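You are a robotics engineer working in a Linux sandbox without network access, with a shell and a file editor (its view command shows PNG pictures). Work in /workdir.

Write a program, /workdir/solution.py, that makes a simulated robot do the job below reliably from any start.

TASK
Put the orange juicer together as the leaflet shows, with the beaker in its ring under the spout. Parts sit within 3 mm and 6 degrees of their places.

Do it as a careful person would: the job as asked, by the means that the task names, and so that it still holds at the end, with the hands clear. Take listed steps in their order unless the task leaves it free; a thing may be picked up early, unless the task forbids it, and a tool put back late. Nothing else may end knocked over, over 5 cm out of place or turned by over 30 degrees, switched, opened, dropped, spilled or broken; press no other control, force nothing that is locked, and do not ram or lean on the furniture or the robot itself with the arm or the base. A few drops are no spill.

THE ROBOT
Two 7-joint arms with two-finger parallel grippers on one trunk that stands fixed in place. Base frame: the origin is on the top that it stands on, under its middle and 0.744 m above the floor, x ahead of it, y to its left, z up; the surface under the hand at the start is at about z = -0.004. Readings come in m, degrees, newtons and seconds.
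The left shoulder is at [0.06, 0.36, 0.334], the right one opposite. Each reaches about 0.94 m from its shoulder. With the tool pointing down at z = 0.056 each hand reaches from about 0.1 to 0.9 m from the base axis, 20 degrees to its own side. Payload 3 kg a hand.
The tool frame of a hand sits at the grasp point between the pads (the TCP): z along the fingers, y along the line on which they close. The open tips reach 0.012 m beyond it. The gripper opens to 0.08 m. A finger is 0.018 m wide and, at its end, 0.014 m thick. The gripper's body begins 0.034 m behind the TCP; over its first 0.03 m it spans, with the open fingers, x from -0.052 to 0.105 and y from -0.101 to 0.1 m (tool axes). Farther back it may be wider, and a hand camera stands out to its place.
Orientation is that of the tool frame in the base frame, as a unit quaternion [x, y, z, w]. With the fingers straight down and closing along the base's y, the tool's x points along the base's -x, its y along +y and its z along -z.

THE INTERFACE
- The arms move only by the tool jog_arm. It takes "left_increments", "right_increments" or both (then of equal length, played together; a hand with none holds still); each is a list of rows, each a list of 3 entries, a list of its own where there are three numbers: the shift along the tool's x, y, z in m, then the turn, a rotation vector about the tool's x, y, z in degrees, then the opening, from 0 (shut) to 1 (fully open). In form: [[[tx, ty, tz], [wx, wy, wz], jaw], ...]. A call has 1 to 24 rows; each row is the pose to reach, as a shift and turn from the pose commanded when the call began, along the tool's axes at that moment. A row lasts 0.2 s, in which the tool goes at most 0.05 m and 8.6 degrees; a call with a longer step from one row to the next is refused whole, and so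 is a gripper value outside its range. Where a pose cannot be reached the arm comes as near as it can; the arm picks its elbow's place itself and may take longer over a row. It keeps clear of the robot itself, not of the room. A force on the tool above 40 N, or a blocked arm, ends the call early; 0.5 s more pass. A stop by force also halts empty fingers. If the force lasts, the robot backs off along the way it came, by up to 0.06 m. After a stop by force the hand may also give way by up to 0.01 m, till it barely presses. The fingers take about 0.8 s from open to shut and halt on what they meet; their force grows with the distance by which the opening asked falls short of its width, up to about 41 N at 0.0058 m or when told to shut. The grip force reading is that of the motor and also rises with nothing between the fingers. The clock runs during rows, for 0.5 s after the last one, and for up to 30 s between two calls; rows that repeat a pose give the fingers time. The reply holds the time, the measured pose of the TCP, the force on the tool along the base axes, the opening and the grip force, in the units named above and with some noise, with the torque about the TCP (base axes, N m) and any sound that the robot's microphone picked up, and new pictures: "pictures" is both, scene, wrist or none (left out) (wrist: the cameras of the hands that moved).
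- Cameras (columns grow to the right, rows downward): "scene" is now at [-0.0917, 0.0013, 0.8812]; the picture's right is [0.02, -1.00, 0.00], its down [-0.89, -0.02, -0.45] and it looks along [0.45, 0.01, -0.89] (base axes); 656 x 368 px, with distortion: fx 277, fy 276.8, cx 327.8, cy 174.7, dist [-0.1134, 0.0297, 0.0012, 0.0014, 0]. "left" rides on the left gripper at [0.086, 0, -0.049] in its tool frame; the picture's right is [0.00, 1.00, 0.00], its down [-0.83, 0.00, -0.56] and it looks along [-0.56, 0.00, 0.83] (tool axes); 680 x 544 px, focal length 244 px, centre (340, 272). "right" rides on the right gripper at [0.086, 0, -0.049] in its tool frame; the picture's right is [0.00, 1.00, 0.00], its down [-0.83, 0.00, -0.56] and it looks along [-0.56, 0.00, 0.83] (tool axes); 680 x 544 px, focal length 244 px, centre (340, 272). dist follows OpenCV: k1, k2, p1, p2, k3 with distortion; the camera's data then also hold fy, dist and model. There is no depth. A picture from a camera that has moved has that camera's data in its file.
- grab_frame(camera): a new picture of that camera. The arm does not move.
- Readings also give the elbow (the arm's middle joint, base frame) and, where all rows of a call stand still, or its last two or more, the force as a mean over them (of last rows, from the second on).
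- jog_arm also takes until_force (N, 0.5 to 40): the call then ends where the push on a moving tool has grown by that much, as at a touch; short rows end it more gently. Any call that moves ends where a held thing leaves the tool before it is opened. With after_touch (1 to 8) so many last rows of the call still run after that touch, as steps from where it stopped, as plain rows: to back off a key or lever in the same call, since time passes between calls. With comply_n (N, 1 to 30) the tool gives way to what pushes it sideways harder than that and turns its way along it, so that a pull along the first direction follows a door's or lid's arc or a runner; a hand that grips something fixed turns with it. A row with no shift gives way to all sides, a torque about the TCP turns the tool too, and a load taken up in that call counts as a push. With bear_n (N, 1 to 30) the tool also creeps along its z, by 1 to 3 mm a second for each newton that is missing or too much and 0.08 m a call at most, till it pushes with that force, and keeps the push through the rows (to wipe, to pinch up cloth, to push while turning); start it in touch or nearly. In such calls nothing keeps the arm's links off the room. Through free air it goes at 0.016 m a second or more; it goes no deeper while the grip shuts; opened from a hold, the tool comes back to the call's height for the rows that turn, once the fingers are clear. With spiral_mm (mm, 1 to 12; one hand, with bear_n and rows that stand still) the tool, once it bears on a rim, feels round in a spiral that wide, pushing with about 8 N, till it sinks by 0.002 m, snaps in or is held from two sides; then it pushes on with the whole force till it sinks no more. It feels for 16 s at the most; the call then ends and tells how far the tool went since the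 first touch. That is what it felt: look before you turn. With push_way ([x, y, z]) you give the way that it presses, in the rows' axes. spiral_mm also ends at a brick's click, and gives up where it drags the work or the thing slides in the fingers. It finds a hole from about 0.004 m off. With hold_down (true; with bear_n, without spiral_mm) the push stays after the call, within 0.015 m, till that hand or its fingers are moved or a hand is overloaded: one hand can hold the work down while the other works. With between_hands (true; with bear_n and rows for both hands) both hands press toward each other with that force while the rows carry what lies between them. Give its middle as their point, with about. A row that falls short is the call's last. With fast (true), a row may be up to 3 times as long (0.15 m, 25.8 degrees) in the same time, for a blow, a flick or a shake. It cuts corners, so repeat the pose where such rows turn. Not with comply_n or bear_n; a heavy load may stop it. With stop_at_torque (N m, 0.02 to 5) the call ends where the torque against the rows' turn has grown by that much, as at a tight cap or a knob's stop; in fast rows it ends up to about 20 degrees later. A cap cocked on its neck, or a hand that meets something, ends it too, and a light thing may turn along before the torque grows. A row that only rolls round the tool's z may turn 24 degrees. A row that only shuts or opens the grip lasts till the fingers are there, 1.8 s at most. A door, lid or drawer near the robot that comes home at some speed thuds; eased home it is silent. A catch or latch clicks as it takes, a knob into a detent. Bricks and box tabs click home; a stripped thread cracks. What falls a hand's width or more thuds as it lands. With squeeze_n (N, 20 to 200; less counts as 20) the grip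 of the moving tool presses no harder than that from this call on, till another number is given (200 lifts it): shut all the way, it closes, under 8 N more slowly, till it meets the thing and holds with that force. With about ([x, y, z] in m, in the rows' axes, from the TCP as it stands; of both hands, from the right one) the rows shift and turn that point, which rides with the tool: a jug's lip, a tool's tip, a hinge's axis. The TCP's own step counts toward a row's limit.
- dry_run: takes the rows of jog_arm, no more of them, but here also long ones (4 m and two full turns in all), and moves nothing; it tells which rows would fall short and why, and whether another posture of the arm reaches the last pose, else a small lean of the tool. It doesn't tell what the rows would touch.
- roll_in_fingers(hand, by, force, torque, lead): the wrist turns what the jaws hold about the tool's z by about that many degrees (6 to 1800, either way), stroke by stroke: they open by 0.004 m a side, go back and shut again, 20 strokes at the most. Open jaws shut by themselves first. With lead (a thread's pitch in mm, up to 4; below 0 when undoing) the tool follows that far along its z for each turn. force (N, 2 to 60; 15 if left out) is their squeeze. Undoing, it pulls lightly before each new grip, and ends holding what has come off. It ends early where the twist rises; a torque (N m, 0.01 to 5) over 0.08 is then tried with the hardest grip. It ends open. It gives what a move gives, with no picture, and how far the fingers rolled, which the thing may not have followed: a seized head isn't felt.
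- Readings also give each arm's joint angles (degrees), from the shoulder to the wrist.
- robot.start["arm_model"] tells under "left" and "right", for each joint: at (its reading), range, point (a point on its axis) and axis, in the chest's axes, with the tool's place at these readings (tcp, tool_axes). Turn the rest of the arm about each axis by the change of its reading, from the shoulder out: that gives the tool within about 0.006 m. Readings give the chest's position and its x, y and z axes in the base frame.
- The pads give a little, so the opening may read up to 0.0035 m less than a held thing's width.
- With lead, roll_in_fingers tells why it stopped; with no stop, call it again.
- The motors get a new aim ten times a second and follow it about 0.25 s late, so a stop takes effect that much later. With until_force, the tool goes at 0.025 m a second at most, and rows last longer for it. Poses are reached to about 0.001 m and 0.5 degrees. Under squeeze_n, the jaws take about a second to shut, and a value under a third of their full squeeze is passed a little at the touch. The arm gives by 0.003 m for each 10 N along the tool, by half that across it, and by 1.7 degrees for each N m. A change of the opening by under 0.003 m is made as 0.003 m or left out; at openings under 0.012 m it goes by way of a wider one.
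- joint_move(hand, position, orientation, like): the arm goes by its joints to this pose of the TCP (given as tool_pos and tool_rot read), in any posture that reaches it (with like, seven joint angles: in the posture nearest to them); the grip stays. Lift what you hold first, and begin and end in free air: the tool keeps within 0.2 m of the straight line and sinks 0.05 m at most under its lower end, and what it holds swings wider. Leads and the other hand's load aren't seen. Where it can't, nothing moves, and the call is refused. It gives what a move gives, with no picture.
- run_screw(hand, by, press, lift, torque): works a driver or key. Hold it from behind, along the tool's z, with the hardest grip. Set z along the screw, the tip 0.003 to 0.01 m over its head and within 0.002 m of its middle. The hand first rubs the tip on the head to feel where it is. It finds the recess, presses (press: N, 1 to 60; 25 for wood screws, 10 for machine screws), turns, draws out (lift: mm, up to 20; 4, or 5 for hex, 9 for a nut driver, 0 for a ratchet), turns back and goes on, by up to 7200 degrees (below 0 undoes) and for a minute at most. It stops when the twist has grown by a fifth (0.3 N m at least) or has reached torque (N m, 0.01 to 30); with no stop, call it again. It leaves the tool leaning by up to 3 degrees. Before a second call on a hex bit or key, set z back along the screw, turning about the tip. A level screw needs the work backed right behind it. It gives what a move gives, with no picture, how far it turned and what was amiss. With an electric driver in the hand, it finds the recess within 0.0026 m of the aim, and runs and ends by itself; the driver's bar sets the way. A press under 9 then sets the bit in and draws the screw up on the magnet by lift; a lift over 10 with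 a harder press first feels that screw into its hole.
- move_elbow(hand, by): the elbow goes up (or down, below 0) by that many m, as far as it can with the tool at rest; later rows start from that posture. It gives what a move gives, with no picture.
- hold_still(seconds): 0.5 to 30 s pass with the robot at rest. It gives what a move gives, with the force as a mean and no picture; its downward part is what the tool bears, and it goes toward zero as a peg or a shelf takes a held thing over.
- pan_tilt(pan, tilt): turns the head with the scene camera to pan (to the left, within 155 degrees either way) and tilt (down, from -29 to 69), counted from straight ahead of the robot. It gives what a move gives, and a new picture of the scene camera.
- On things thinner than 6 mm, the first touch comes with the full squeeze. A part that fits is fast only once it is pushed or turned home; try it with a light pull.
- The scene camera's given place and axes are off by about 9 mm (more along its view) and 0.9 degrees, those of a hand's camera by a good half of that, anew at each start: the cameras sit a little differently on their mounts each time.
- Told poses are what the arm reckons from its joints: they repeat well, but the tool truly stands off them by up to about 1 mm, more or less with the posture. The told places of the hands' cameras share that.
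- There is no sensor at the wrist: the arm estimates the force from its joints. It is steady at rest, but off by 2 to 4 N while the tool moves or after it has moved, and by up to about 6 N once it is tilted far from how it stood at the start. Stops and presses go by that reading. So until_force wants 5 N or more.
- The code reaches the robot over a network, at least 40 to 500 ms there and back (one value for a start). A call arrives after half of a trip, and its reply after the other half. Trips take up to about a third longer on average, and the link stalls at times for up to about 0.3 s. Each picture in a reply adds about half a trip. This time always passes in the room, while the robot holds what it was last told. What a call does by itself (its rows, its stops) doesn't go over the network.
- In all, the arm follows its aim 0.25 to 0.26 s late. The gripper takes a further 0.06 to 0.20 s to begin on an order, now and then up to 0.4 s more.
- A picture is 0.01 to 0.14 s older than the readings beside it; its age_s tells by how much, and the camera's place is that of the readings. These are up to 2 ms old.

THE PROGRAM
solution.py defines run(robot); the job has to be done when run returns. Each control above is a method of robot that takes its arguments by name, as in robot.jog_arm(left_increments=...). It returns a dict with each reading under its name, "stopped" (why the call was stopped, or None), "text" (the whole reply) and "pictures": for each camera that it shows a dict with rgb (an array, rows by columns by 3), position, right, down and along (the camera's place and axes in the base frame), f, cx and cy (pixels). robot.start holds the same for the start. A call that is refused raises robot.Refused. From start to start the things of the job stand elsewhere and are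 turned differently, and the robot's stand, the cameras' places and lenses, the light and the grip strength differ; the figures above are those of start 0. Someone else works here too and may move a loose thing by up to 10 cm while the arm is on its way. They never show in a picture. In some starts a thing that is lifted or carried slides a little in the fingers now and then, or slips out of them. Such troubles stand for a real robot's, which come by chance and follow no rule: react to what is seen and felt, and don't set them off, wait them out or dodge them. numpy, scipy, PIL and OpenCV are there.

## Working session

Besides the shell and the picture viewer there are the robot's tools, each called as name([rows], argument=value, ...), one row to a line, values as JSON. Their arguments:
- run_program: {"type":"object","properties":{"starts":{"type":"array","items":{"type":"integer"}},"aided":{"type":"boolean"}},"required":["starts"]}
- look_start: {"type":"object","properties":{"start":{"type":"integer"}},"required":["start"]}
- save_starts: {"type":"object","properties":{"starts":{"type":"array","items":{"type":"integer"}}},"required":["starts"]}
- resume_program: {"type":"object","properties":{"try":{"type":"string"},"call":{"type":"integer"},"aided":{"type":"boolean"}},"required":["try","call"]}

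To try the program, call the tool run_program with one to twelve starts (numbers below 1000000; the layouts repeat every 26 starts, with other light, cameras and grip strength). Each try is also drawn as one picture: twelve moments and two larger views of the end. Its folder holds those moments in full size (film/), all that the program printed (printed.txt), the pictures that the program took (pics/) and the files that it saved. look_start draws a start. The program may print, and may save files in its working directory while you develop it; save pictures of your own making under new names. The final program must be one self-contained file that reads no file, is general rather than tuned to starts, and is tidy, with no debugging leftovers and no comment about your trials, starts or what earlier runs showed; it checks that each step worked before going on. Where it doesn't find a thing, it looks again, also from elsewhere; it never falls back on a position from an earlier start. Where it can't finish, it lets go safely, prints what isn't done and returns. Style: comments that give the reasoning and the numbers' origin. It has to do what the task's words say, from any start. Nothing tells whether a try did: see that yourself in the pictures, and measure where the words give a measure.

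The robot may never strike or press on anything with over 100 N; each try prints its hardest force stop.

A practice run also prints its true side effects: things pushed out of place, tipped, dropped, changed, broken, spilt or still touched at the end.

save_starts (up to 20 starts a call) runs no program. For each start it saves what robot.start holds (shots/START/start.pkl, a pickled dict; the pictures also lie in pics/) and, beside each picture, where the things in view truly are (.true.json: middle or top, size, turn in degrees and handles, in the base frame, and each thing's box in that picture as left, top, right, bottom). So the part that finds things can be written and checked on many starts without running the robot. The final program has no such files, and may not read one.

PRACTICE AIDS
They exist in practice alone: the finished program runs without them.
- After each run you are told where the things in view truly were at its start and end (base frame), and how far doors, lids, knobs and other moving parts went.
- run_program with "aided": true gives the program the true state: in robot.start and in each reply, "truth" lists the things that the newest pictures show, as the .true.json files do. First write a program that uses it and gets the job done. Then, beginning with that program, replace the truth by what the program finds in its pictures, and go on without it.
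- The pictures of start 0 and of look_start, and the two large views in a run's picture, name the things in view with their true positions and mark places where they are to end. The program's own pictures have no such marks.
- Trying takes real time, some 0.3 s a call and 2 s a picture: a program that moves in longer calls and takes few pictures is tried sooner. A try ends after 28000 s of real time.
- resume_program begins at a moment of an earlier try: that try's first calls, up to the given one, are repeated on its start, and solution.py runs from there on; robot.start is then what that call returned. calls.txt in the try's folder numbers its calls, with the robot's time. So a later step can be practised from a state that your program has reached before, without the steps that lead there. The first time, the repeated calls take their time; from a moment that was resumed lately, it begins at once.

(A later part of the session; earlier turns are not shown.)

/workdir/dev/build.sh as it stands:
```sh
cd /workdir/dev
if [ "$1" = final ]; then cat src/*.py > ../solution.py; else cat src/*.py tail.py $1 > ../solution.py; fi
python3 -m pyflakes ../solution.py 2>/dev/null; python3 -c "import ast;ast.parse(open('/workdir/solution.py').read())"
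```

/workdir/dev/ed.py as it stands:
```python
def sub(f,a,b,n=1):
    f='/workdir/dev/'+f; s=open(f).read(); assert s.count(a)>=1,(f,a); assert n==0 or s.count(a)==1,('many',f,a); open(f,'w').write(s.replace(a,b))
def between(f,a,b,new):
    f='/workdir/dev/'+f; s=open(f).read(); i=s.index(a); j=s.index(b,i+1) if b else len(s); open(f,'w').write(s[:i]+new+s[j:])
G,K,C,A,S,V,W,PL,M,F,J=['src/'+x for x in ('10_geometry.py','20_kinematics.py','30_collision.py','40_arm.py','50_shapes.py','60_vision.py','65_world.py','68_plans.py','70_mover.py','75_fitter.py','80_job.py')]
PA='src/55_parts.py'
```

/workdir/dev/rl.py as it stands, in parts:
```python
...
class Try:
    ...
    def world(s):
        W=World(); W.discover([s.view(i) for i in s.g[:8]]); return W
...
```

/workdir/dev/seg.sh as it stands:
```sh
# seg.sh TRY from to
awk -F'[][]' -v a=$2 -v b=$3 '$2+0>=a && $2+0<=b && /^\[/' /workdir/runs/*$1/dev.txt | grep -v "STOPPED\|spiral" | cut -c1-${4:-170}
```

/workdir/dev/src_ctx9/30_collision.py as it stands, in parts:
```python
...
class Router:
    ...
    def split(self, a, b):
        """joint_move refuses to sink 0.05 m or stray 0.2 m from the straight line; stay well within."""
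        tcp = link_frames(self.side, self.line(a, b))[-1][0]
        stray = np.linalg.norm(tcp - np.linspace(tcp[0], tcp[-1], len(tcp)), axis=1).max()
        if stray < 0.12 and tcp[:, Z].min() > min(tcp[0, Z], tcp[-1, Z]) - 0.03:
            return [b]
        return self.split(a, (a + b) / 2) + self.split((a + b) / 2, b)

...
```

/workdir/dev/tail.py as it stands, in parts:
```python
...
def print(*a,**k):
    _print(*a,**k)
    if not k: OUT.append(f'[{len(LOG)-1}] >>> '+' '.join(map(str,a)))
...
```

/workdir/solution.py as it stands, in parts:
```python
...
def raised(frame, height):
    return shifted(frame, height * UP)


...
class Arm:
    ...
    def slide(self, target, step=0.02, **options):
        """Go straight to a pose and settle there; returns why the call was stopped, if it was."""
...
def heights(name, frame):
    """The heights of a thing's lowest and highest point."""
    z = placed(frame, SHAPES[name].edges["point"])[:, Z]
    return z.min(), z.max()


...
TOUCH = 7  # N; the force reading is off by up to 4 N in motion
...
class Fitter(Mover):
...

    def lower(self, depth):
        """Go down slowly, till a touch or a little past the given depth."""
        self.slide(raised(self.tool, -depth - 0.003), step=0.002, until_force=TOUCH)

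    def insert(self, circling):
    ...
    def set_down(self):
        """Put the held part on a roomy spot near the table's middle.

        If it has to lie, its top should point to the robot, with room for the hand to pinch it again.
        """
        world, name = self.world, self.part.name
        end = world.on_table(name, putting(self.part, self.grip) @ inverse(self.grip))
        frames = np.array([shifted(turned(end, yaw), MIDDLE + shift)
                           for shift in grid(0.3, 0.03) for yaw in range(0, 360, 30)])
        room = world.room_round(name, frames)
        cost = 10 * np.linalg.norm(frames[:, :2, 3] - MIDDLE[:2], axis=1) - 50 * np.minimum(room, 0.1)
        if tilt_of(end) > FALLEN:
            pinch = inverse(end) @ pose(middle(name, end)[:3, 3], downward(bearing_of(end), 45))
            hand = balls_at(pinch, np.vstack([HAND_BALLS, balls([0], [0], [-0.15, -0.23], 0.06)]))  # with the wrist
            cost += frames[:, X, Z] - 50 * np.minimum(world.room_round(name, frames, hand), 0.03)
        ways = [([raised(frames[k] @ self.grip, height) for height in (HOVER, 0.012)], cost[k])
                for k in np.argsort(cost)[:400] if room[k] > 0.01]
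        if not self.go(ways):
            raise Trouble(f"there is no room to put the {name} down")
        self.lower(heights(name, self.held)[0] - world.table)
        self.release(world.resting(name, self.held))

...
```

run_program(starts=[259,268,285,294,311,320])

```text
start 259: the program ran to its end; ended at 546 s after 326 calls; force stops 0; side effects: none; picture: runs/042_start259/film.png
truly, at the start (base frame, m): juicer base middle [0.21, 0.095, 0.05], turned 91.0 degrees; juice beaker middle [0.339, -0.146, 0.029], turned 57.0 degrees; drive spindle middle [0.343, 0.258, 0.032], turned -101.0 degrees; juicer bowl middle [0.309, 0.438, 0.014], turned -63.0 degrees; pulp strainer middle [0.304, -0.297, 0.0], turned 18.0 degrees; lemon cone middle [0.152, 0.254, 0.013], turned -53.0 degrees; orange cone middle [0.461, -0.088, 0.019], turned -149.0 degrees; dust cover middle [0.491, -0.328, 0.036], turned -176.0 degrees; leaflet middle [0.627, 0.369, 0.125], turned -95.0 degrees; spindle holder middle [0.343, 0.258, 0.004], turned -101.0 degrees
truly, at the end (base frame, m): juicer base middle [0.246, 0.073, 0.05], turned 91.0 degrees; juice beaker middle [0.314, 0.073, 0.039], turned -63.0 degrees; drive spindle middle [0.206, 0.072, 0.127], turned 27.0 degrees; juicer bowl middle [0.222, 0.073, 0.114], turned 92.0 degrees; pulp strainer middle [0.206, 0.072, 0.122], turned 62.0 degrees; lemon cone middle [0.206, 0.072, 0.151], turned 25.0 degrees; orange cone middle [0.205, 0.072, 0.16], turned -155.0 degrees; dust cover middle [0.207, 0.073, 0.174], turned -110.0 degrees
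The beaker is in its place.
The spindle is in its place.
The bowl is in its place.
The strainer is in its place.
The lemon cone is in its place.
The orange cone is in its place.
The cover is in its place.
The juicer is put together.

start 268: the program ran to its end; ended at 1165 s after 593 calls; force stops 1, the hardest at 40 N; side effects: none; picture: runs/042_start268/film.png
truly, at the start (base frame, m): juicer base middle [0.543, 0.014, 0.05], turned 89.0 degrees; juice beaker middle [0.188, -0.04, 0.03], turned -32.0 degrees; drive spindle middle [0.254, 0.089, 0.032], turned -122.0 degrees; juicer bowl middle [0.309, 0.391, 0.015], turned 118.0 degrees; pulp strainer middle [0.057, -0.191, 0.0], turned 175.0 degrees; lemon cone middle [0.258, 0.189, 0.014], turned -178.0 degrees; orange cone middle [0.405, -0.288, 0.019], turned -5.0 degrees; dust cover middle [0.389, -0.161, 0.036], turned -89.0 degrees; leaflet middle [0.616, 0.308, 0.125], turned -96.0 degrees
truly, at the end (base frame, m): juicer base middle [0.507, -0.006, 0.05], turned 90.0 degrees; juice beaker middle [0.576, -0.007, 0.04], turned 118.0 degrees; juicer bowl middle [0.483, -0.007, 0.115], turned 90.0 degrees; pulp strainer middle [0.467, -0.006, 0.122], turned 105.0 degrees; orange cone middle [0.467, -0.007, 0.16], turned -120.0 degrees; dust cover middle [0.468, -0.007, 0.174], turned -94.0 degrees
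Trying again: the beaker slipped out of the fingers.
The beaker is in its place.
The spindle is in its place.
Trying again: the bowl slipped out of the fingers.
The bowl is in its place.
The strainer is in its place.
The lemon cone is in its place.
Trying again: the orange cone slipped out of the fingers.
Trying again: the orange cone slipped out of the fingers.
The orange cone is in its place.
The cover is in its place.
The juicer is put together.

start 285: the program ran to its end; ended at 556 s after 341 calls; force stops 0; side effects: none; picture: runs/042_start285/film.png
truly, at the start (base frame, m): juicer base middle [0.21, 0.095, 0.05], turned 91.0 degrees; juice beaker middle [0.339, -0.146, 0.029], turned 57.0 degrees; drive spindle middle [0.343, 0.258, 0.032], turned -101.0 degrees; juicer bowl middle [0.309, 0.438, 0.014], turned -63.0 degrees; pulp strainer middle [0.304, -0.297, 0.0], turned 18.0 degrees; lemon cone middle [0.152, 0.254, 0.013], turned -53.0 degrees; orange cone middle [0.461, -0.088, 0.019], turned -149.0 degrees; dust cover middle [0.491, -0.328, 0.036], turned -176.0 degrees; leaflet middle [0.627, 0.369, 0.125], turned -95.0 degrees; spindle holder middle [0.343, 0.258, 0.004], turned -101.0 degrees
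truly, at the end (base frame, m): juicer base middle [0.247, 0.074, 0.05], turned 91.0 degrees; juice beaker middle [0.316, 0.074, 0.039], turned -55.0 degrees; drive spindle middle [0.207, 0.073, 0.127], turned 35.0 degrees; juicer bowl middle [0.223, 0.073, 0.114], turned 91.0 degrees; pulp strainer middle [0.208, 0.073, 0.122], turned 68.0 degrees; lemon cone middle [0.207, 0.073, 0.151], turned 35.0 degrees; orange cone middle [0.208, 0.072, 0.16], turned -150.0 degrees; dust cover middle [0.208, 0.072, 0.174], turned -122.0 degrees
The beaker is in its place.
The spindle is in its place.
The bowl is in its place.
The strainer is in its place.
The lemon cone is in its place.
The orange cone is in its place.
The cover is in its place.
The juicer is put together.

start 294: the program ran to its end; ended at 605 s after 353 calls; force stops 0; side effects: none; picture: runs/042_start294/film.png
truly, at the start (base frame, m): juicer base middle [0.543, 0.014, 0.05], turned 89.0 degrees; juice beaker middle [0.188, -0.04, 0.03], turned -32.0 degrees; drive spindle middle [0.254, 0.089, 0.032], turned -122.0 degrees; juicer bowl middle [0.309, 0.391, 0.015], turned 118.0 degrees; pulp strainer middle [0.057, -0.191, 0.0], turned 175.0 degrees; lemon cone middle [0.258, 0.189, 0.014], turned -178.0 degrees; orange cone middle [0.405, -0.288, 0.019], turned -5.0 degrees; dust cover middle [0.389, -0.161, 0.036], turned -89.0 degrees; leaflet middle [0.616, 0.308, 0.125], turned -96.0 degrees
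truly, at the end (base frame, m): juicer base middle [0.506, -0.007, 0.05], turned 89.0 degrees; juice beaker middle [0.575, -0.008, 0.04], turned -128.0 degrees; juicer bowl middle [0.481, -0.006, 0.115], turned 89.0 degrees; pulp strainer middle [0.466, -0.005, 0.122], turned 97.0 degrees; orange cone middle [0.465, -0.005, 0.16], turned 33.0 degrees; dust cover middle [0.466, -0.005, 0.174], turned 172.0 degrees
The beaker is in its place.
The spindle is in its place.
The bowl is in its place.
The strainer is in its place.
The lemon cone is in its place.
The orange cone is in its place.
The cover is in its place.
The juicer is put together.

start 311: the program ran to its end; ended at 559 s after 332 calls; force stops 0; side effects: none; picture: runs/042_start311/film.png
truly, at the start (base frame, m): juicer base middle [0.21, 0.095, 0.05], turned 91.0 degrees; juice beaker middle [0.339, -0.147, 0.029], turned 57.0 degrees; drive spindle middle [0.343, 0.258, 0.032], turned -101.0 degrees; juicer bowl middle [0.309, 0.438, 0.014], turned -63.0 degrees; pulp strainer middle [0.304, -0.297, 0.0], turned 18.0 degrees; lemon cone middle [0.152, 0.254, 0.013], turned -53.0 degrees; orange cone middle [0.461, -0.088, 0.019], turned -149.0 degrees; dust cover middle [0.491, -0.328, 0.036], turned -176.0 degrees; leaflet middle [0.627, 0.369, 0.125], turned -95.0 degrees; spindle holder middle [0.343, 0.258, 0.004], turned -101.0 degrees
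truly, at the end (base frame, m): juicer base middle [0.245, 0.073, 0.05], turned 91.0 degrees; juice beaker middle [0.314, 0.074, 0.039], turned -66.0 degrees; drive spindle middle [0.205, 0.072, 0.127], turned 27.0 degrees; juicer bowl middle [0.221, 0.072, 0.114], turned 91.0 degrees; pulp strainer middle [0.205, 0.072, 0.122], turned 60.0 degrees; lemon cone middle [0.205, 0.072, 0.151], turned 28.0 degrees; orange cone middle [0.205, 0.072, 0.16], turned -147.0 degrees; dust cover middle [0.206, 0.072, 0.174], turned -109.0 degrees
The beaker is in its place.
The spindle is in its place.
The bowl is in its place.
The strainer is in its place.
The lemon cone is in its place.
The orange cone is in its place.
The cover is in its place.
The juicer is put together.

start 320: the program ran to its end; ended at 807 s after 387 calls; force stops 0; side effects: none; picture: runs/042_start320/film.png
truly, at the start (base frame, m): juicer base middle [0.543, 0.014, 0.05], turned 89.0 degrees; juice beaker middle [0.188, -0.04, 0.03], turned -32.0 degrees; drive spindle middle [0.254, 0.089, 0.032], turned -122.0 degrees; juicer bowl middle [0.309, 0.391, 0.015], turned 118.0 degrees; pulp strainer middle [0.057, -0.191, 0.0], turned 175.0 degrees; lemon cone middle [0.258, 0.189, 0.014], turned -178.0 degrees; orange cone middle [0.405, -0.288, 0.019], turned -5.0 degrees; dust cover middle [0.389, -0.161, 0.036], turned -89.0 degrees; leaflet middle [0.616, 0.308, 0.125], turned -96.0 degrees; spindle holder middle [0.254, 0.089, 0.004], turned -122.0 degrees
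truly, at the end (base frame, m): juicer base middle [0.507, -0.007, 0.05], turned 89.0 degrees; juice beaker middle [0.576, -0.008, 0.04], turned -125.0 degrees; juicer bowl middle [0.483, -0.006, 0.115], turned 89.0 degrees; pulp strainer middle [0.467, -0.006, 0.122], turned 96.0 degrees; orange cone middle [0.468, -0.005, 0.16], turned 31.0 degrees; dust cover middle [0.468, -0.006, 0.174], turned 173.0 degrees
The beaker is in its place.
Trying again: the spindle slipped out of the fingers.
The spindle is in its place.
The bowl is in its place.
The strainer is in its place.
The lemon cone is in its place.
The orange cone is in its place.
The cover is in its place.
The juicer is put together.
```

```bash
cd /workdir/dev; grep "STOPPED" ../runs/042_start268/dev.txt | cut -c1-220; n=$(grep "STOPPED" ../runs/042_start268/dev.txt | grep -i "40\|force" | head -1 | sed 's/\[\([0-9]*\)\].*/\1/'); sh seg.sh 042_start268 $((n-35)) $((n+15)) 190; grep "END" ../runs/042*/dev.txt | cut -c1-80
```

```text
[84] STOPPED joint_move stopped (left hand): the held thing left the tool; the commanded pose is now the measured one
[130] STOPPED jog_arm stopped in row 14 (right hand): the force on the tool passed its limit at 40 N (the readings are from after the stop); the commanded pose is now the measured one
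[299] STOPPED joint_move stopped (right hand): the held thing left the tool; the commanded pose is now the measured one
[457] STOPPED jog_arm stopped in row 5 (right hand): the held thing left the tool; the commanded pose is now the measured one
[494] STOPPED jog_arm stopped in row 5 (left hand): the held thing left the tool; the commanded pose is now the measured one
[104]    follow base 4 True [0.85] moved 0.3 [466.8  -4.7  -7.5] yaw 89.9 tilt 0.0
[104] HUNT beaker 4 True score 0.83 share 0.41 [ 512.3 -115.9   19. ] [ 512.3 -115.9   19. ] yaw -104.0 tilt 88.0 level True
[104] RESCUE right pitch -20 -20 skew 88 at [-24.7  -0.   37.9] w 74.18 end 88.00
[104] PLAN beaker 14.86 ('right', -1, False) cpu 1 t 218.80
[104] RESCUE right pitch -20 -20 skew 88 at [-24.7  -0.   37.9] w 74.18 end 88.00
[104] PLAN beaker 14.86 ('right', -1, False) cpu 1 t 218.80
[109]    follow beaker 1 True [0.74] moved 1.0 [ 512.7 -116.8   19. ] yaw -104.1 tilt 88.0
[113]    follow beaker 1 True [0.7] moved 0.2 [ 512.9 -116.7   19. ] yaw -104.0 tilt 88.0
[117]    follow cover 1 False [0.25, 0.33, 0.3, 0.33] moved 0.0 [ 391.1 -160.9   -7.5] yaw -1.8 tilt 0.0
[117]    follow beaker 1 True [0.68] moved 0.7 [ 513.5 -116.7   19. ] yaw -104.0 tilt 88.0
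[123]    grip 0.73 0.53 change [-0.4  0.4  1.  -0.3 -0.8  0.4] w 73.80 [ 511.1 -117.1   88.7] yaw -105.0 tilt 87.8
[127]    travel right True 4 [ 50.  -1.  10. 158. -17.  28. -45.]
[130]    lower [-288.   -31.4   15.7] F [-1.3  0.3  1. ]
../runs/042_start259/dev.txt:[326] END cpu 241.40
../runs/042_start268/dev.txt:[593] END cpu 283.43
../runs/042_start285/dev.txt:[341] END cpu 244.66
../runs/042_start294/dev.txt:[353] END cpu 157.05
../runs/042_start311/dev.txt:[332] END cpu 226.60
../runs/042_start320/dev.txt:[387] END cpu 192.29
```

View /workdir/runs/042_start268/film.png

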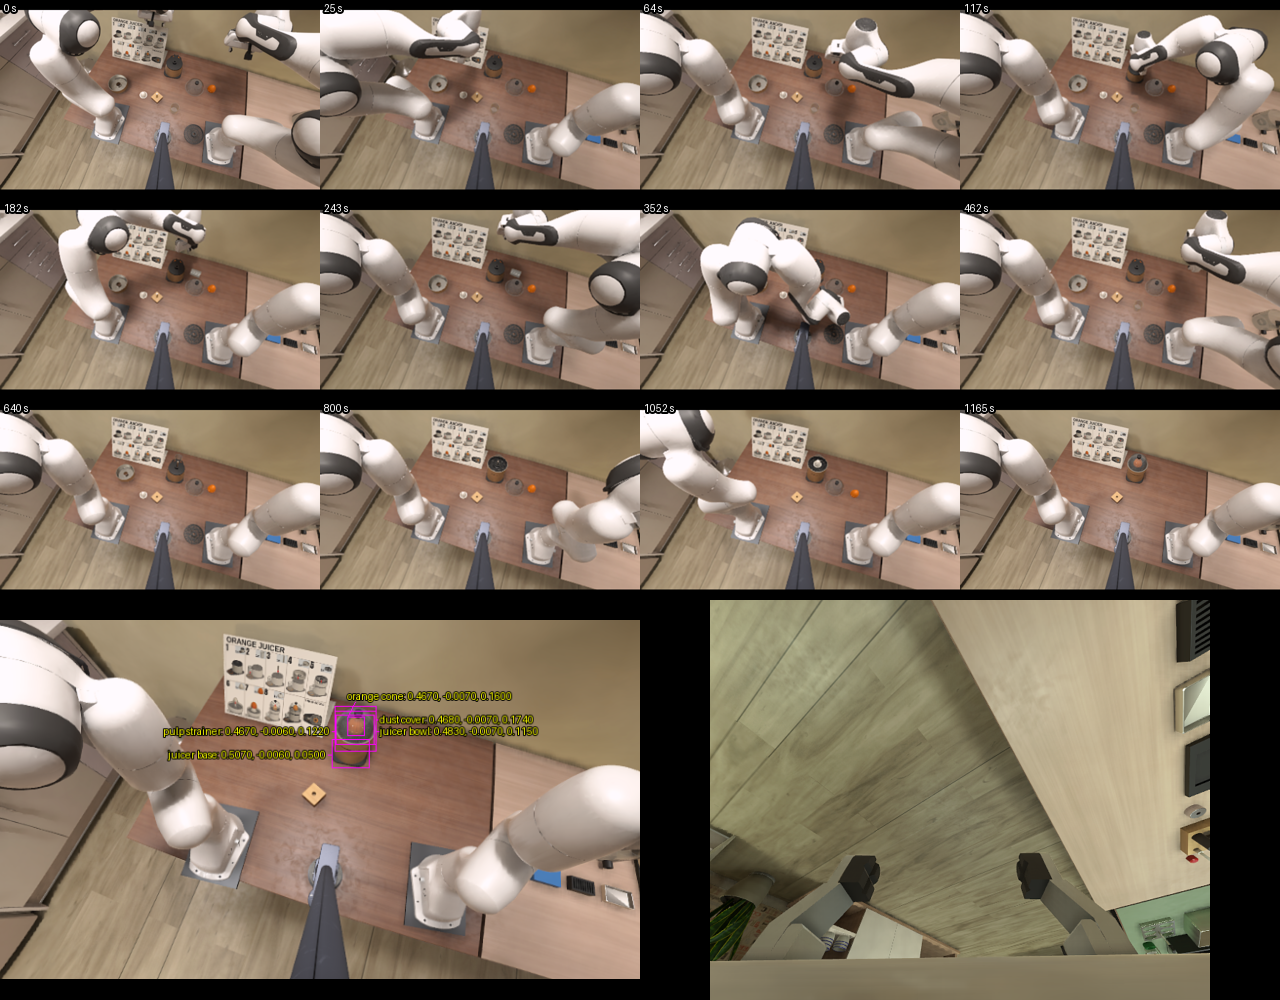

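```bash
cd /workdir/dev; python3 - <<'E'
from rl import *
import os
T=Try('042_start268')
for i in (119,120,121,127,129,130,131,132):
    c,x,r=T.L[i]
    if 'right_force' in r: print(i,c,len(x.get('right_increments',[])),np.array(x['right_increments'][-1][0])*1000 if c=='jog_arm' else '',x.get('until_force'),np.array(r['right_tool_pos'])*1000,r['right_force'],r['right_grip_width'],r['time'],np.round(r['right_joint angles']))
print([l for l in T.L[130][2]['text'].split('\n') if not l.startswith(('left','chest','head'))])
for d in sorted(glob.glob('/workdir/runs/0[234]*')):
    if os.path.exists(d+'/dev.txt'):
        for l in open(d+'/dev.txt'):
            if 'passed its limit' in l or 'blocked' in l: print(d[-12:],l[:130].strip())
E
```

```text
119 jog_arm 2 [-0.11  0.01  0.02] 10 [ 504.  -152.6   45. ] [-1.9, 0.2, 4.0] 0.0801 259.2 [   6.   29.   16.  126.    6.   42. -150.]
120 jog_arm 2 [0 0 0] None [ 504.  -152.6   44.9] [-1.9, 0.1, 4.2] 0.0738 261.1 [   6.   29.   16.  126.    6.   42. -150.]
121 jog_arm 5 [-23.92  -0.28 -65.79] None [ 503.2 -152.8  115.6] [-0.4, -0.9, 2.8] 0.0738 263.0 [   4.   19.   18.  127.    8.   51. -150.]
127 joint_move 0  None [250.3 -44.6 113.8] [-1.7, -0.9, -0.7] 0.0738 273.1 [ 30.  -1.  30. 159. -16.  28. -46.]
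129 jog_arm 24 [-7.61 -0.03 47.25] 7 [249.6 -44.5  65.5] [-2.0, -0.1, 2.3] 0.0738 279.0 [ 31.  10.  25. 156. -35.  22. -31.]
130 jog_arm 14 [-3.62 -0.57 25.22] 7 [250.3 -43.9  42.8] [-1.3, 0.3, 1.0] 0.0738 282.5 [ 33.  15.  21. 154. -42.  20. -25.]
131 jog_arm 2 [0 0 0] None [250.  -44.3  42.7] [-0.7, -0.6, -0.1] 0.0801 283.9 [ 33.  15.  21. 154. -43.  20. -25.]
132 jog_arm 5 [ 11.08   0.23 -69.12] None [250.4 -44.1 113.1] [0.0, 0.1, 1.3] 0.0801 285.6 [ 28.  -1.  32. 158. -16.  28. -46.]
['time: 282.5', 'right_tool_pos: [0.2503, -0.0439, 0.0428]', 'right_tool_rot: [0.864, -0.497, 0.067, 0.042]', 'right_force: [-1.3, 0.3, 1.0]', 'right_wrist_torque: [0.02, -0.27, 0.17]', 'right_grip_width: 0.0738', 'right_grasp_force: 33.3', 'right_joint angles: [33.2, 15.4, 21.1, 154.1, -42.5, 20.5, -25.2]', 'right_elbow: [0.176, -0.2492, 0.6181]', "right joints allow a turn about the tool's z of: [220.0, -200.0]", 'stops so far: 1, the hardest at 40 N', 'stopped in row 14 (right hand): the force on the tool passed its limit at 40 N (the readings are from after the stop); the commanded pose is now the measured one']
/025_start68 [423] STOPPED jog_arm stopped in row 4 (right hand): the force on the tool passed its limit at 40 N (the readings are from after t
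/025_start70 [62] STOPPED jog_arm stopped in row 2 (right hand): the force on the tool passed its limit at 40 N (the readings are from after th
/025_start77 [217] STOPPED jog_arm stopped in row 7 (right hand): the force on the tool passed its limit at 89 N (the readings are from after t
/028_start89 [600] STOPPED jog_arm stopped in row 9 (left hand): the arm was blocked; the commanded pose is now the measured one
036_start224 [44] STOPPED jog_arm stopped in row 10 (left hand): the arm was blocked; the commanded pose is now the measured one
042_start268 [130] STOPPED jog_arm stopped in row 14 (right hand): the force on the tool passed its limit at 40 N (the readings are from after
```

```bash
cd /workdir/dev; python3 - <<'E'
from rl import *
for t,k in (('025_start77',217),('025_start68',423),('025_start70',62)):
  T=Try(t); print(t)
  for i in range(k-2,k+1):
    c,x,r=T.L[i]; s='right'
    if not isinstance(r,str) and 'right_force' in r: print(' ',i,c,len(x.get('right_increments',[])),(np.array(x['right_increments'][-1][:2])*[[1000],[1]]).round().ravel() if c=='jog_arm' else '',{q:v for q,v in x.items() if 'incr' not in q and c=='jog_arm'},(np.array(r['right_tool_pos'])*1000).round(),r['right_grip_width'])
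E
sh seg.sh 025_start77 205 225 150
```

```text
025_start77
  215 jog_arm 2 [ 0. -1.  9.  0. -0.  0.] {'until_force': 10} [255.  45. 186.] 0.03
  216 jog_arm 7 [-0.  0. 58.  0.  0.  0.] {'until_force': 7} [255.  45. 136.] 0.03
  217 jog_arm 10 [0 0 0 0 0 0] {'bear_n': 12, 'push_way': [-0.007521429071523588, 0.006591252337944208, 0.9999499904981947]} [255.  46. 136.] 0.0302
025_start68
  421 hold_still 0  {} [475. -14.  67.] 0.0749
  423 jog_arm 4 [-1. -1. 51. -0. -0.  0.] {'until_force': 10} [476. -12.  19.] 0.0749
025_start70
  61 jog_arm 2 [-2. -0.  9.  0. -0. -0.] {'until_force': 10} [336. 111.  84.] 0.0559
  62 jog_arm 3 [ 0.  0. 17.  0.  0.  0.] {'until_force': 7} [336. 111.  75.] 0.0559
[206]    lower [ 1.1 -1.7  4.9] F [-1.6  2.2  1.7]
[207] >>> Trying again: the strainer stays 0.005 m over its seat.
[211]    grip 0.41 0.69 change [-0.   0.1  4.2 -0.5 -0.2 -0. ] w 30.00 err [0.3 0.2 1.6] tilt 0.5/0
[211]    follow base 1 True [0.82] moved 0.9 err [ 0.1 -0.3 -0.1] yaw 0.0
[214]    grip 0.85 0.68 change [-0.1  0.  -0.   0.   0.  -0. ] w 30.00 err [-0.1  0.6  1.3]
[214]    follow base 1 True [0.85] moved 0.2 err [ 0.3 -0.2 -0.1] yaw 0.1
[216]    lower [0.5 0.9 0.3] F [-2.3  0.4 -0.2]
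[221]    follow base 1 True [0.78] moved 1.3 err [ 0.   1.1 -0.1] yaw -0.6
[221] PLAN lemon cone 5.91 ('right', -25, True) cpu 3 t 400.20
```

```bash
cd /workdir/dev; cat > e_.py <<'E'
from ed import *
sub(F,'''    def lower(self, depth):
        """Go down slowly, till a touch or a little past the given depth."""
        self.slide(raised(self.tool, -depth - 0.003), step=0.002, until_force=TOUCH)
''','''    def lower(self, depth, step=0.002):
        """Go down till a touch or a little past the given depth; slowly, since a stop takes effect 0.25 s late."""
        self.slide(raised(self.tool, -depth - 0.003), step, until_force=TOUCH)
''')
sub(F,'''        self.lower(heights(name, self.held)[0] - world.table)
''','''        self.lower(heights(name, self.held)[0] - world.table, step=0.0012)  # a tilted part's depth is less certain
''')
E
python3 e_.py; sh build.sh final; python3 lint.py; grep -n -i "trial\|layout\|earlier\|debug\|pickle\|open(\|truth\|TODO\|start [0-9]" ../solution.py; grep -n "^import\|^from\|print(" ../solution.py; md5sum ../solution.py
```

```text
once: ['__add__']
no doc: []
long: [] lines 2264
12:from contextlib import suppress
13:from copy import copy
14:from dataclasses import dataclass, field, replace
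15:from itertools import product
17:import cv2
18:import numpy as np
19:from scipy.spatial import ConvexHull
20:from scipy.spatial.transform import Rotation
1983:            print(f"The {part.name} stays {self.height:.3f} m over its seat.")
2101:                print(f"Looking again: {trouble}.")
2233:                print(f"Trying again: {trouble}.")
2259:            print(f"The {part.name} is in its place.")
2260:        print("The juicer is put together.")
2263:        print(f"Not done, since {reason}. Still to be fitted: {missing}.")
f134611a0e9f093c4923ab75019521bd  ../solution.py
```

run_program(starts=[1040,1041,1042,1043,1044,1045,1046,1047,1048,1049,1050,1052])

```text
start 1040: the program ran to its end; ended at 1149 s after 557 calls; force stops 0; side effects: none; picture: runs/043_start1040/film.png
truly, at the start (base frame, m): juicer base middle [0.372, 0.024, 0.054], turned 88.0 degrees; juice beaker middle [0.39, -0.131, 0.034], turned 159.0 degrees; drive spindle middle [0.316, 0.195, 0.036], turned -61.0 degrees; juicer bowl middle [0.376, 0.386, 0.019], turned -148.0 degrees; pulp strainer middle [0.195, -0.236, 0.004], turned -36.0 degrees; lemon cone middle [0.207, 0.285, 0.018], turned 84.0 degrees; orange cone middle [0.167, 0.168, 0.023], turned -88.0 degrees; dust cover middle [0.472, -0.28, 0.04], turned -16.0 degrees; leaflet middle [0.612, 0.338, 0.129], turned -88.0 degrees; spindle holder middle [0.316, 0.195, 0.008], turned -61.0 degrees
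truly, at the end (base frame, m): juicer base middle [0.372, 0.024, 0.054], turned 88.0 degrees; juice beaker middle [0.442, 0.021, 0.044], turned -180.0 degrees; drive spindle middle [0.332, 0.025, 0.131], turned -153.0 degrees; juicer bowl middle [0.348, 0.024, 0.119], turned 88.0 degrees; pulp strainer middle [0.332, 0.025, 0.126], turned -38.0 degrees; lemon cone middle [0.332, 0.025, 0.156], turned 149.0 degrees; orange cone middle [0.332, 0.025, 0.164], turned -101.0 degrees; dust cover middle [0.333, 0.026, 0.178], turned 4.0 degrees
Trying again: the beaker slipped out of the fingers.
The beaker is in its place.
Trying again: the spindle slipped out of the fingers.
The spindle is in its place.
The bowl is in its place.
The strainer is in its place.
The lemon cone is in its place.
The orange cone is in its place.
Trying again: the cover slipped out of the fingers.
Trying again: the cover slipped out of the fingers.
The cover is in its place.
The juicer is put together.

start 1041: the program ran to its end; ended at 675 s after 437 calls; force stops 0; side effects: none; picture: runs/043_start1041/film.png
truly, at the start (base frame, m): juicer base middle [0.534, 0.061, 0.051], turned 92.0 degrees; juice beaker middle [0.295, 0.071, 0.03], turned -64.0 degrees; drive spindle middle [0.304, 0.188, 0.033], turned -56.0 degrees; juicer bowl middle [0.278, 0.435, 0.015], turned -137.0 degrees; pulp strainer middle [0.119, -0.165, 0.001], turned -168.0 degrees; lemon cone middle [0.441, 0.188, 0.014], turned -11.0 degrees; orange cone middle [0.321, -0.158, 0.02], turned -26.0 degrees; dust cover middle [0.546, -0.199, 0.037], turned -172.0 degrees; leaflet middle [0.578, 0.474, 0.126], turned -92.0 degrees
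truly, at the end (base frame, m): juicer base middle [0.534, 0.061, 0.051], turned 92.0 degrees; juice beaker middle [0.603, 0.064, 0.04], turned -74.0 degrees; juicer bowl middle [0.51, 0.061, 0.115], turned 93.0 degrees; pulp strainer middle [0.494, 0.059, 0.123], turned 117.0 degrees; orange cone middle [0.495, 0.06, 0.161], turned 3.0 degrees; dust cover middle [0.495, 0.06, 0.175], turned -26.0 degrees
The beaker is in its place.
The spindle is in its place.
The bowl is in its place.
Trying again: the strainer slipped out of the fingers.
Trying again: the strainer slipped out of the fingers.
Trying again: the strainer slipped out of the fingers.
The strainer is in its place.
The lemon cone is in its place.
The orange cone is in its place.
The cover is in its place.
The juicer is put together.

start 1042: the program ran to its end; ended at 553 s after 374 calls; force stops 0; side effects: none; picture: runs/043_start1042/film.png
truly, at the start (base frame, m): juicer base middle [0.328, 0.091, 0.049], turned -84.0 degrees; juice beaker middle [0.138, 0.058, 0.028], turned 127.0 degrees; drive spindle middle [0.282, 0.223, 0.031], turned -101.0 degrees; juicer bowl middle [0.265, 0.419, 0.013], turned 119.0 degrees; pulp strainer middle [0.208, -0.184, -0.001], turned -90.0 degrees; lemon cone middle [0.412, 0.238, 0.012], turned -6.0 degrees; orange cone middle [0.265, -0.056, 0.018], turned -44.0 degrees; dust cover middle [0.502, -0.131, 0.035], turned -120.0 degrees; leaflet middle [0.598, 0.38, 0.124], turned -87.0 degrees
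truly, at the end (base frame, m): juicer base middle [0.328, 0.091, 0.049], turned -84.0 degrees; juice beaker middle [0.259, 0.085, 0.038], turned -98.0 degrees; juicer bowl middle [0.353, 0.094, 0.113], turned -85.0 degrees; pulp strainer middle [0.368, 0.095, 0.121], turned -32.0 degrees; orange cone middle [0.37, 0.096, 0.159], turned -55.0 degrees; dust cover middle [0.369, 0.096, 0.173], turned 87.0 degrees
The beaker is in its place.
The spindle is in its place.
The bowl is in its place.
Trying again: the strainer slipped out of the fingers.
The strainer is in its place.
The lemon cone is in its place.
The orange cone is in its place.
Trying again: the cover slipped out of the fingers.
The cover is in its place.
The juicer is put together.

start 1043: the program ran to its end; ended at 709 s after 360 calls; force stops 0; side effects: none; picture: runs/043_start1043/film.png
truly, at the start (base frame, m): juicer base middle [0.346, 0.163, 0.056], turned -109.0 degrees; juice beaker middle [0.52, -0.123, 0.036], turned -132.0 degrees; drive spindle middle [0.157, 0.244, 0.038], turned -67.0 degrees; juicer bowl middle [0.326, 0.526, 0.021], turned -18.0 degrees; pulp strainer middle [0.184, -0.228, 0.006], turned -109.0 degrees; lemon cone middle [0.289, 0.318, 0.02], turned -82.0 degrees; orange cone middle [0.538, 0.024, 0.025], turned 29.0 degrees; dust cover middle [0.376, -0.074, 0.042], turned -176.0 degrees; leaflet middle [0.602, 0.411, 0.131], turned -90.0 degrees
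truly, at the end (base frame, m): juicer base middle [0.346, 0.163, 0.056], turned -109.0 degrees; juice beaker middle [0.282, 0.187, 0.046], turned 50.0 degrees; juicer bowl middle [0.371, 0.155, 0.121], turned -110.0 degrees; pulp strainer middle [0.385, 0.15, 0.128], turned -43.0 degrees; orange cone middle [0.386, 0.151, 0.166], turned 33.0 degrees; dust cover middle [0.385, 0.15, 0.18], turned -150.0 degrees
The beaker is in its place.
Trying again: the right hand can't get to the spindle.
The spindle is in its place.
The bowl is in its place.
The strainer is in its place.
The lemon cone is in its place.
The orange cone is in its place.
The cover is in its place.
The juicer is put together.

start 1044: the program ran to its end; ended at 461 s after 305 calls; force stops 0; side effects: none; picture: runs/043_start1044/film.png
truly, at the start (base frame, m): juicer base middle [0.399, 0.016, 0.056], turned 13.0 degrees; juice beaker middle [0.19, -0.175, 0.036], turned 64.0 degrees; drive spindle middle [0.176, 0.112, 0.038], turned -109.0 degrees; juicer bowl middle [0.345, 0.317, 0.021], turned -129.0 degrees; pulp strainer middle [0.284, -0.349, 0.006], turned -90.0 degrees; lemon cone middle [0.089, 0.208, 0.02], turned -39.0 degrees; orange cone middle [0.561, -0.053, 0.025], turned -12.0 degrees; dust cover middle [0.541, -0.348, 0.042], turned -92.0 degrees; leaflet middle [0.571, 0.286, 0.131], turned -85.0 degrees
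truly, at the end (base frame, m): juicer base middle [0.399, 0.016, 0.056], turned 13.0 degrees; juice beaker middle [0.416, -0.052, 0.046], turned -106.0 degrees; drive spindle middle [0.39, 0.055, 0.133], turned -107.0 degrees; juicer bowl middle [0.394, 0.041, 0.121], turned 13.0 degrees; pulp strainer middle [0.39, 0.055, 0.128], turned 82.0 degrees; lemon cone middle [0.39, 0.055, 0.158], turned -47.0 degrees; orange cone middle [0.39, 0.056, 0.166], turned 23.0 degrees; dust cover middle [0.391, 0.056, 0.18], turned -38.0 degrees
The beaker is in its place.
The spindle is in its place.
The bowl is in its place.
The strainer is in its place.
The lemon cone is in its place.
The orange cone is in its place.
The cover is in its place.
The juicer is put together.

start 1045: the program ran to its end; ended at 671 s after 335 calls; force stops 0; side effects: none; picture: runs/043_start1045/film.png
truly, at the start (base frame, m): juicer base middle [0.426, 0.055, 0.052], turned 175.0 degrees; juice beaker middle [0.231, -0.002, 0.032], turned 100.0 degrees; drive spindle middle [0.301, 0.106, 0.034], turned -60.0 degrees; juicer bowl middle [0.36, 0.36, 0.017], turned -124.0 degrees; pulp strainer middle [0.223, -0.135, 0.002], turned 167.0 degrees; lemon cone middle [0.192, 0.177, 0.016], turned 30.0 degrees; orange cone middle [0.211, -0.282, 0.021], turned 53.0 degrees; dust cover middle [0.531, -0.192, 0.038], turned -12.0 degrees; leaflet middle [0.623, 0.285, 0.127], turned -92.0 degrees
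truly, at the end (base frame, m): juicer base middle [0.426, 0.055, 0.052], turned 175.0 degrees; juice beaker middle [0.433, 0.123, 0.042], turned 81.0 degrees; juicer bowl middle [0.425, 0.03, 0.117], turned 175.0 degrees; pulp strainer middle [0.423, 0.015, 0.124], turned -138.0 degrees; orange cone middle [0.424, 0.014, 0.162], turned 84.0 degrees; dust cover middle [0.424, 0.014, 0.176], turned -91.0 degrees
The beaker is in its place.
The spindle is in its place.
The bowl is in its place.
The strainer is in its place.
The lemon cone is in its place.
The orange cone is in its place.
The cover is in its place.
The juicer is put together.

start 1046: the program ran to its end; ended at 1204 s after 619 calls; force stops 0; side effects: none; picture: runs/043_start1046/film.png
truly, at the start (base frame, m): juicer base middle [0.33, 0.075, 0.056], turned 55.0 degrees; juice beaker middle [0.535, 0.071, 0.035], turned 76.0 degrees; drive spindle middle [0.348, 0.298, 0.038], turned -105.0 degrees; juicer bowl middle [0.27, 0.454, 0.02], turned -107.0 degrees; pulp strainer middle [0.173, -0.178, 0.006], turned -42.0 degrees; lemon cone middle [0.217, 0.287, 0.019], turned 66.0 degrees; orange cone middle [0.405, -0.127, 0.025], turned 106.0 degrees; dust cover middle [0.549, -0.264, 0.042], turned 123.0 degrees; leaflet middle [0.566, 0.417, 0.13], turned -84.0 degrees; spindle holder middle [0.348, 0.298, 0.01], turned -105.0 degrees
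truly, at the end (base frame, m): juicer base middle [0.33, 0.075, 0.056], turned 55.0 degrees; juice beaker middle [0.386, 0.037, 0.045], turned 36.0 degrees; drive spindle middle [0.297, 0.099, 0.133], turned -125.0 degrees; juicer bowl middle [0.309, 0.089, 0.12], turned 55.0 degrees; pulp strainer middle [0.297, 0.099, 0.128], turned 4.0 degrees; lemon cone middle [0.297, 0.099, 0.157], turned 55.0 degrees; orange cone middle [0.296, 0.1, 0.166], turned 150.0 degrees; dust cover middle [0.297, 0.099, 0.18], turned 100.0 degrees
Trying again: the beaker slipped out of the fingers.
Trying again: the beaker slipped out of the fingers.
The beaker is in its place.
The spindle is in its place.
The bowl is in its place.
The strainer is in its place.
The lemon cone is in its place.
The orange cone is in its place.
Trying again: the cover slipped out of the fingers.
Trying again: the cover slipped out of the fingers.
The cover is in its place.
The juicer is put together.

start 1047: the program ran to its end; ended at 815 s after 486 calls; force stops 0; side effects: none; picture: runs/043_start1047/film.png
truly, at the start (base frame, m): juicer base middle [0.339, 0.055, 0.049], turned -124.0 degrees; juice beaker middle [0.424, 0.234, 0.029], turned 167.0 degrees; drive spindle middle [0.16, 0.192, 0.031], turned -106.0 degrees; juicer bowl middle [0.234, 0.473, 0.014], turned -115.0 degrees; pulp strainer middle [0.297, -0.3, -0.001], turned 36.0 degrees; lemon cone middle [0.124, 0.081, 0.013], turned 82.0 degrees; orange cone middle [0.162, -0.015, 0.018], turned 73.0 degrees; dust cover middle [0.575, -0.166, 0.035], turned -180.0 degrees; leaflet middle [0.58, 0.35, 0.124], turned -89.0 degrees
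truly, at the end (base frame, m): juicer base middle [0.339, 0.055, 0.049], turned -124.0 degrees; juice beaker middle [0.282, 0.094, 0.039], turned -71.0 degrees; juicer bowl middle [0.36, 0.042, 0.114], turned -124.0 degrees; pulp strainer middle [0.373, 0.032, 0.121], turned 57.0 degrees; orange cone middle [0.374, 0.032, 0.159], turned 162.0 degrees; dust cover middle [0.373, 0.033, 0.173], turned -113.0 degrees
The beaker is in its place.
The spindle is in its place.
The bowl is in its place.
The strainer is in its place.
Trying again: the lemon cone slipped out of the fingers.
The lemon cone is in its place.
The orange cone is in its place.
Trying again: the cover slipped out of the fingers.
The cover is in its place.
The juicer is put together.

start 1048: the program ran to its end; ended at 977 s after 529 calls; force stops 0; side effects: none; picture: runs/043_start1048/film.png
truly, at the start (base frame, m): juicer base middle [0.544, 0.014, 0.05], turned 89.0 degrees; juice beaker middle [0.188, -0.04, 0.03], turned -32.0 degrees; drive spindle middle [0.254, 0.089, 0.032], turned -122.0 degrees; juicer bowl middle [0.309, 0.391, 0.015], turned 118.0 degrees; pulp strainer middle [0.057, -0.191, 0.0], turned 175.0 degrees; lemon cone middle [0.258, 0.189, 0.014], turned -178.0 degrees; orange cone middle [0.404, -0.288, 0.019], turned -5.0 degrees; dust cover middle [0.389, -0.161, 0.036], turned -89.0 degrees; leaflet middle [0.616, 0.308, 0.125], turned -96.0 degrees; spindle holder middle [0.254, 0.089, 0.004], turned -122.0 degrees
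truly, at the end (base frame, m): juicer base middle [0.505, -0.008, 0.05], turned 89.0 degrees; juice beaker middle [0.575, -0.009, 0.04], turned -120.0 degrees; juicer bowl middle [0.481, -0.007, 0.115], turned 89.0 degrees; pulp strainer middle [0.466, -0.007, 0.122], turned 103.0 degrees; orange cone middle [0.465, -0.006, 0.16], turned 33.0 degrees; dust cover middle [0.466, -0.007, 0.174], turned 176.0 degrees
The beaker is in its place.
Trying again: the spindle slipped out of the fingers.
Trying again: the spindle slipped out of the fingers.
The spindle is in its place.
The bowl is in its place.
The strainer is in its place.
The lemon cone is in its place.
The orange cone is in its place.
The cover is in its place.
The juicer is put together.

start 1049: the program ran to its end; ended at 599 s after 292 calls; force stops 0; side effects: none; picture: runs/043_start1049/film.png
truly, at the start (base frame, m): juicer base middle [0.203, 0.174, 0.05], turned -91.0 degrees; juice beaker middle [0.438, 0.105, 0.03], turned -18.0 degrees; drive spindle middle [0.222, 0.337, 0.032], turned -95.0 degrees; juicer bowl middle [0.341, 0.395, 0.015], turned 3.0 degrees; pulp strainer middle [0.152, -0.2, 0.0], turned 4.0 degrees; orange cone middle [0.473, 0.013, 0.019], turned 50.0 degrees; dust cover middle [0.418, -0.236, 0.036], turned -87.0 degrees; leaflet middle [0.563, 0.448, 0.125], turned -87.0 degrees; spindle holder middle [0.222, 0.337, 0.004], turned -95.0 degrees
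truly, at the end (base frame, m): juicer base middle [0.203, 0.174, 0.05], turned -91.0 degrees; juice beaker middle [0.135, 0.176, 0.04], turned 136.0 degrees; juicer bowl middle [0.228, 0.174, 0.115], turned -91.0 degrees; pulp strainer middle [0.244, 0.174, 0.122], turned 169.0 degrees; lemon cone middle [0.244, 0.174, 0.152], turned -91.0 degrees; orange cone middle [0.245, 0.175, 0.16], turned 16.0 degrees; dust cover middle [0.244, 0.174, 0.174], turned -35.0 degrees
The beaker is in its place.
The spindle is in its place.
The bowl is in its place.
The strainer is in its place.
The lemon cone is in its place.
The orange cone is in its place.
The cover is in its place.
The juicer is put together.

start 1050: the program ran to its end; ended at 554 s after 353 calls; force stops 0; side effects: none; picture: runs/043_start1050/film.png
truly, at the start (base frame, m): juicer base middle [0.353, 0.009, 0.058], turned -78.0 degrees; juice beaker middle [0.167, -0.134, 0.037], turned 173.0 degrees; drive spindle middle [0.167, 0.097, 0.04], turned -70.0 degrees; juicer bowl middle [0.288, 0.318, 0.022], turned -63.0 degrees; pulp strainer middle [0.264, -0.362, 0.008], turned 113.0 degrees; lemon cone middle [0.023, 0.169, 0.021], turned 24.0 degrees; orange cone middle [0.489, -0.129, 0.027], turned -3.0 degrees; dust cover middle [0.505, -0.33, 0.044], turned -26.0 degrees; leaflet middle [0.571, 0.223, 0.132], turned -83.0 degrees
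truly, at the end (base frame, m): juicer base middle [0.353, 0.009, 0.058], turned -78.0 degrees; juice beaker middle [0.286, -0.005, 0.047], turned -96.0 degrees; juicer bowl middle [0.378, 0.014, 0.122], turned -78.0 degrees; pulp strainer middle [0.393, 0.017, 0.13], turned 171.0 degrees; orange cone middle [0.394, 0.018, 0.168], turned 24.0 degrees; dust cover middle [0.392, 0.018, 0.182], turned -12.0 degrees
The beaker is in its place.
The spindle is in its place.
The bowl is in its place.
The strainer is in its place.
The lemon cone is in its place.
Trying again: the orange cone is not plainly seen in its seat.
The orange cone is in its place.
The cover is in its place.
The juicer is put together.

start 1052: the program ran to its end; ended at 690 s after 346 calls; force stops 0; side effects: none; picture: runs/043_start1052/film.png
truly, at the start (base frame, m): juicer base middle [0.378, -0.018, 0.057], turned 169.0 degrees; juice beaker middle [0.546, -0.1, 0.037], turned 5.0 degrees; drive spindle middle [0.169, 0.016, 0.039], turned -75.0 degrees; juicer bowl middle [0.37, 0.251, 0.022], turned -65.0 degrees; pulp strainer middle [0.253, -0.449, 0.007], turned -3.0 degrees; lemon cone middle [0.132, 0.204, 0.021], turned 174.0 degrees; orange cone middle [0.397, -0.205, 0.026], turned 161.0 degrees; dust cover middle [0.56, -0.396, 0.043], turned -21.0 degrees; leaflet middle [0.599, 0.172, 0.132], turned -94.0 degrees
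truly, at the end (base frame, m): juicer base middle [0.379, -0.018, 0.057], turned 169.0 degrees; juice beaker middle [0.391, 0.05, 0.047], turned -143.0 degrees; drive spindle middle [0.371, -0.057, 0.134], turned -70.0 degrees; juicer bowl middle [0.374, -0.042, 0.122], turned 169.0 degrees; pulp strainer middle [0.371, -0.057, 0.129], turned 87.0 degrees; orange cone middle [0.37, -0.057, 0.167], turned -39.0 degrees; dust cover middle [0.372, -0.056, 0.181], turned 36.0 degrees
The beaker is in its place.
Trying again: the spindle slipped out of the fingers.
The spindle is in its place.
The bowl is in its place.
The strainer is in its place.
The lemon cone is in its place.
The orange cone is in its place.
The cover is in its place.
The juicer is put together.
```

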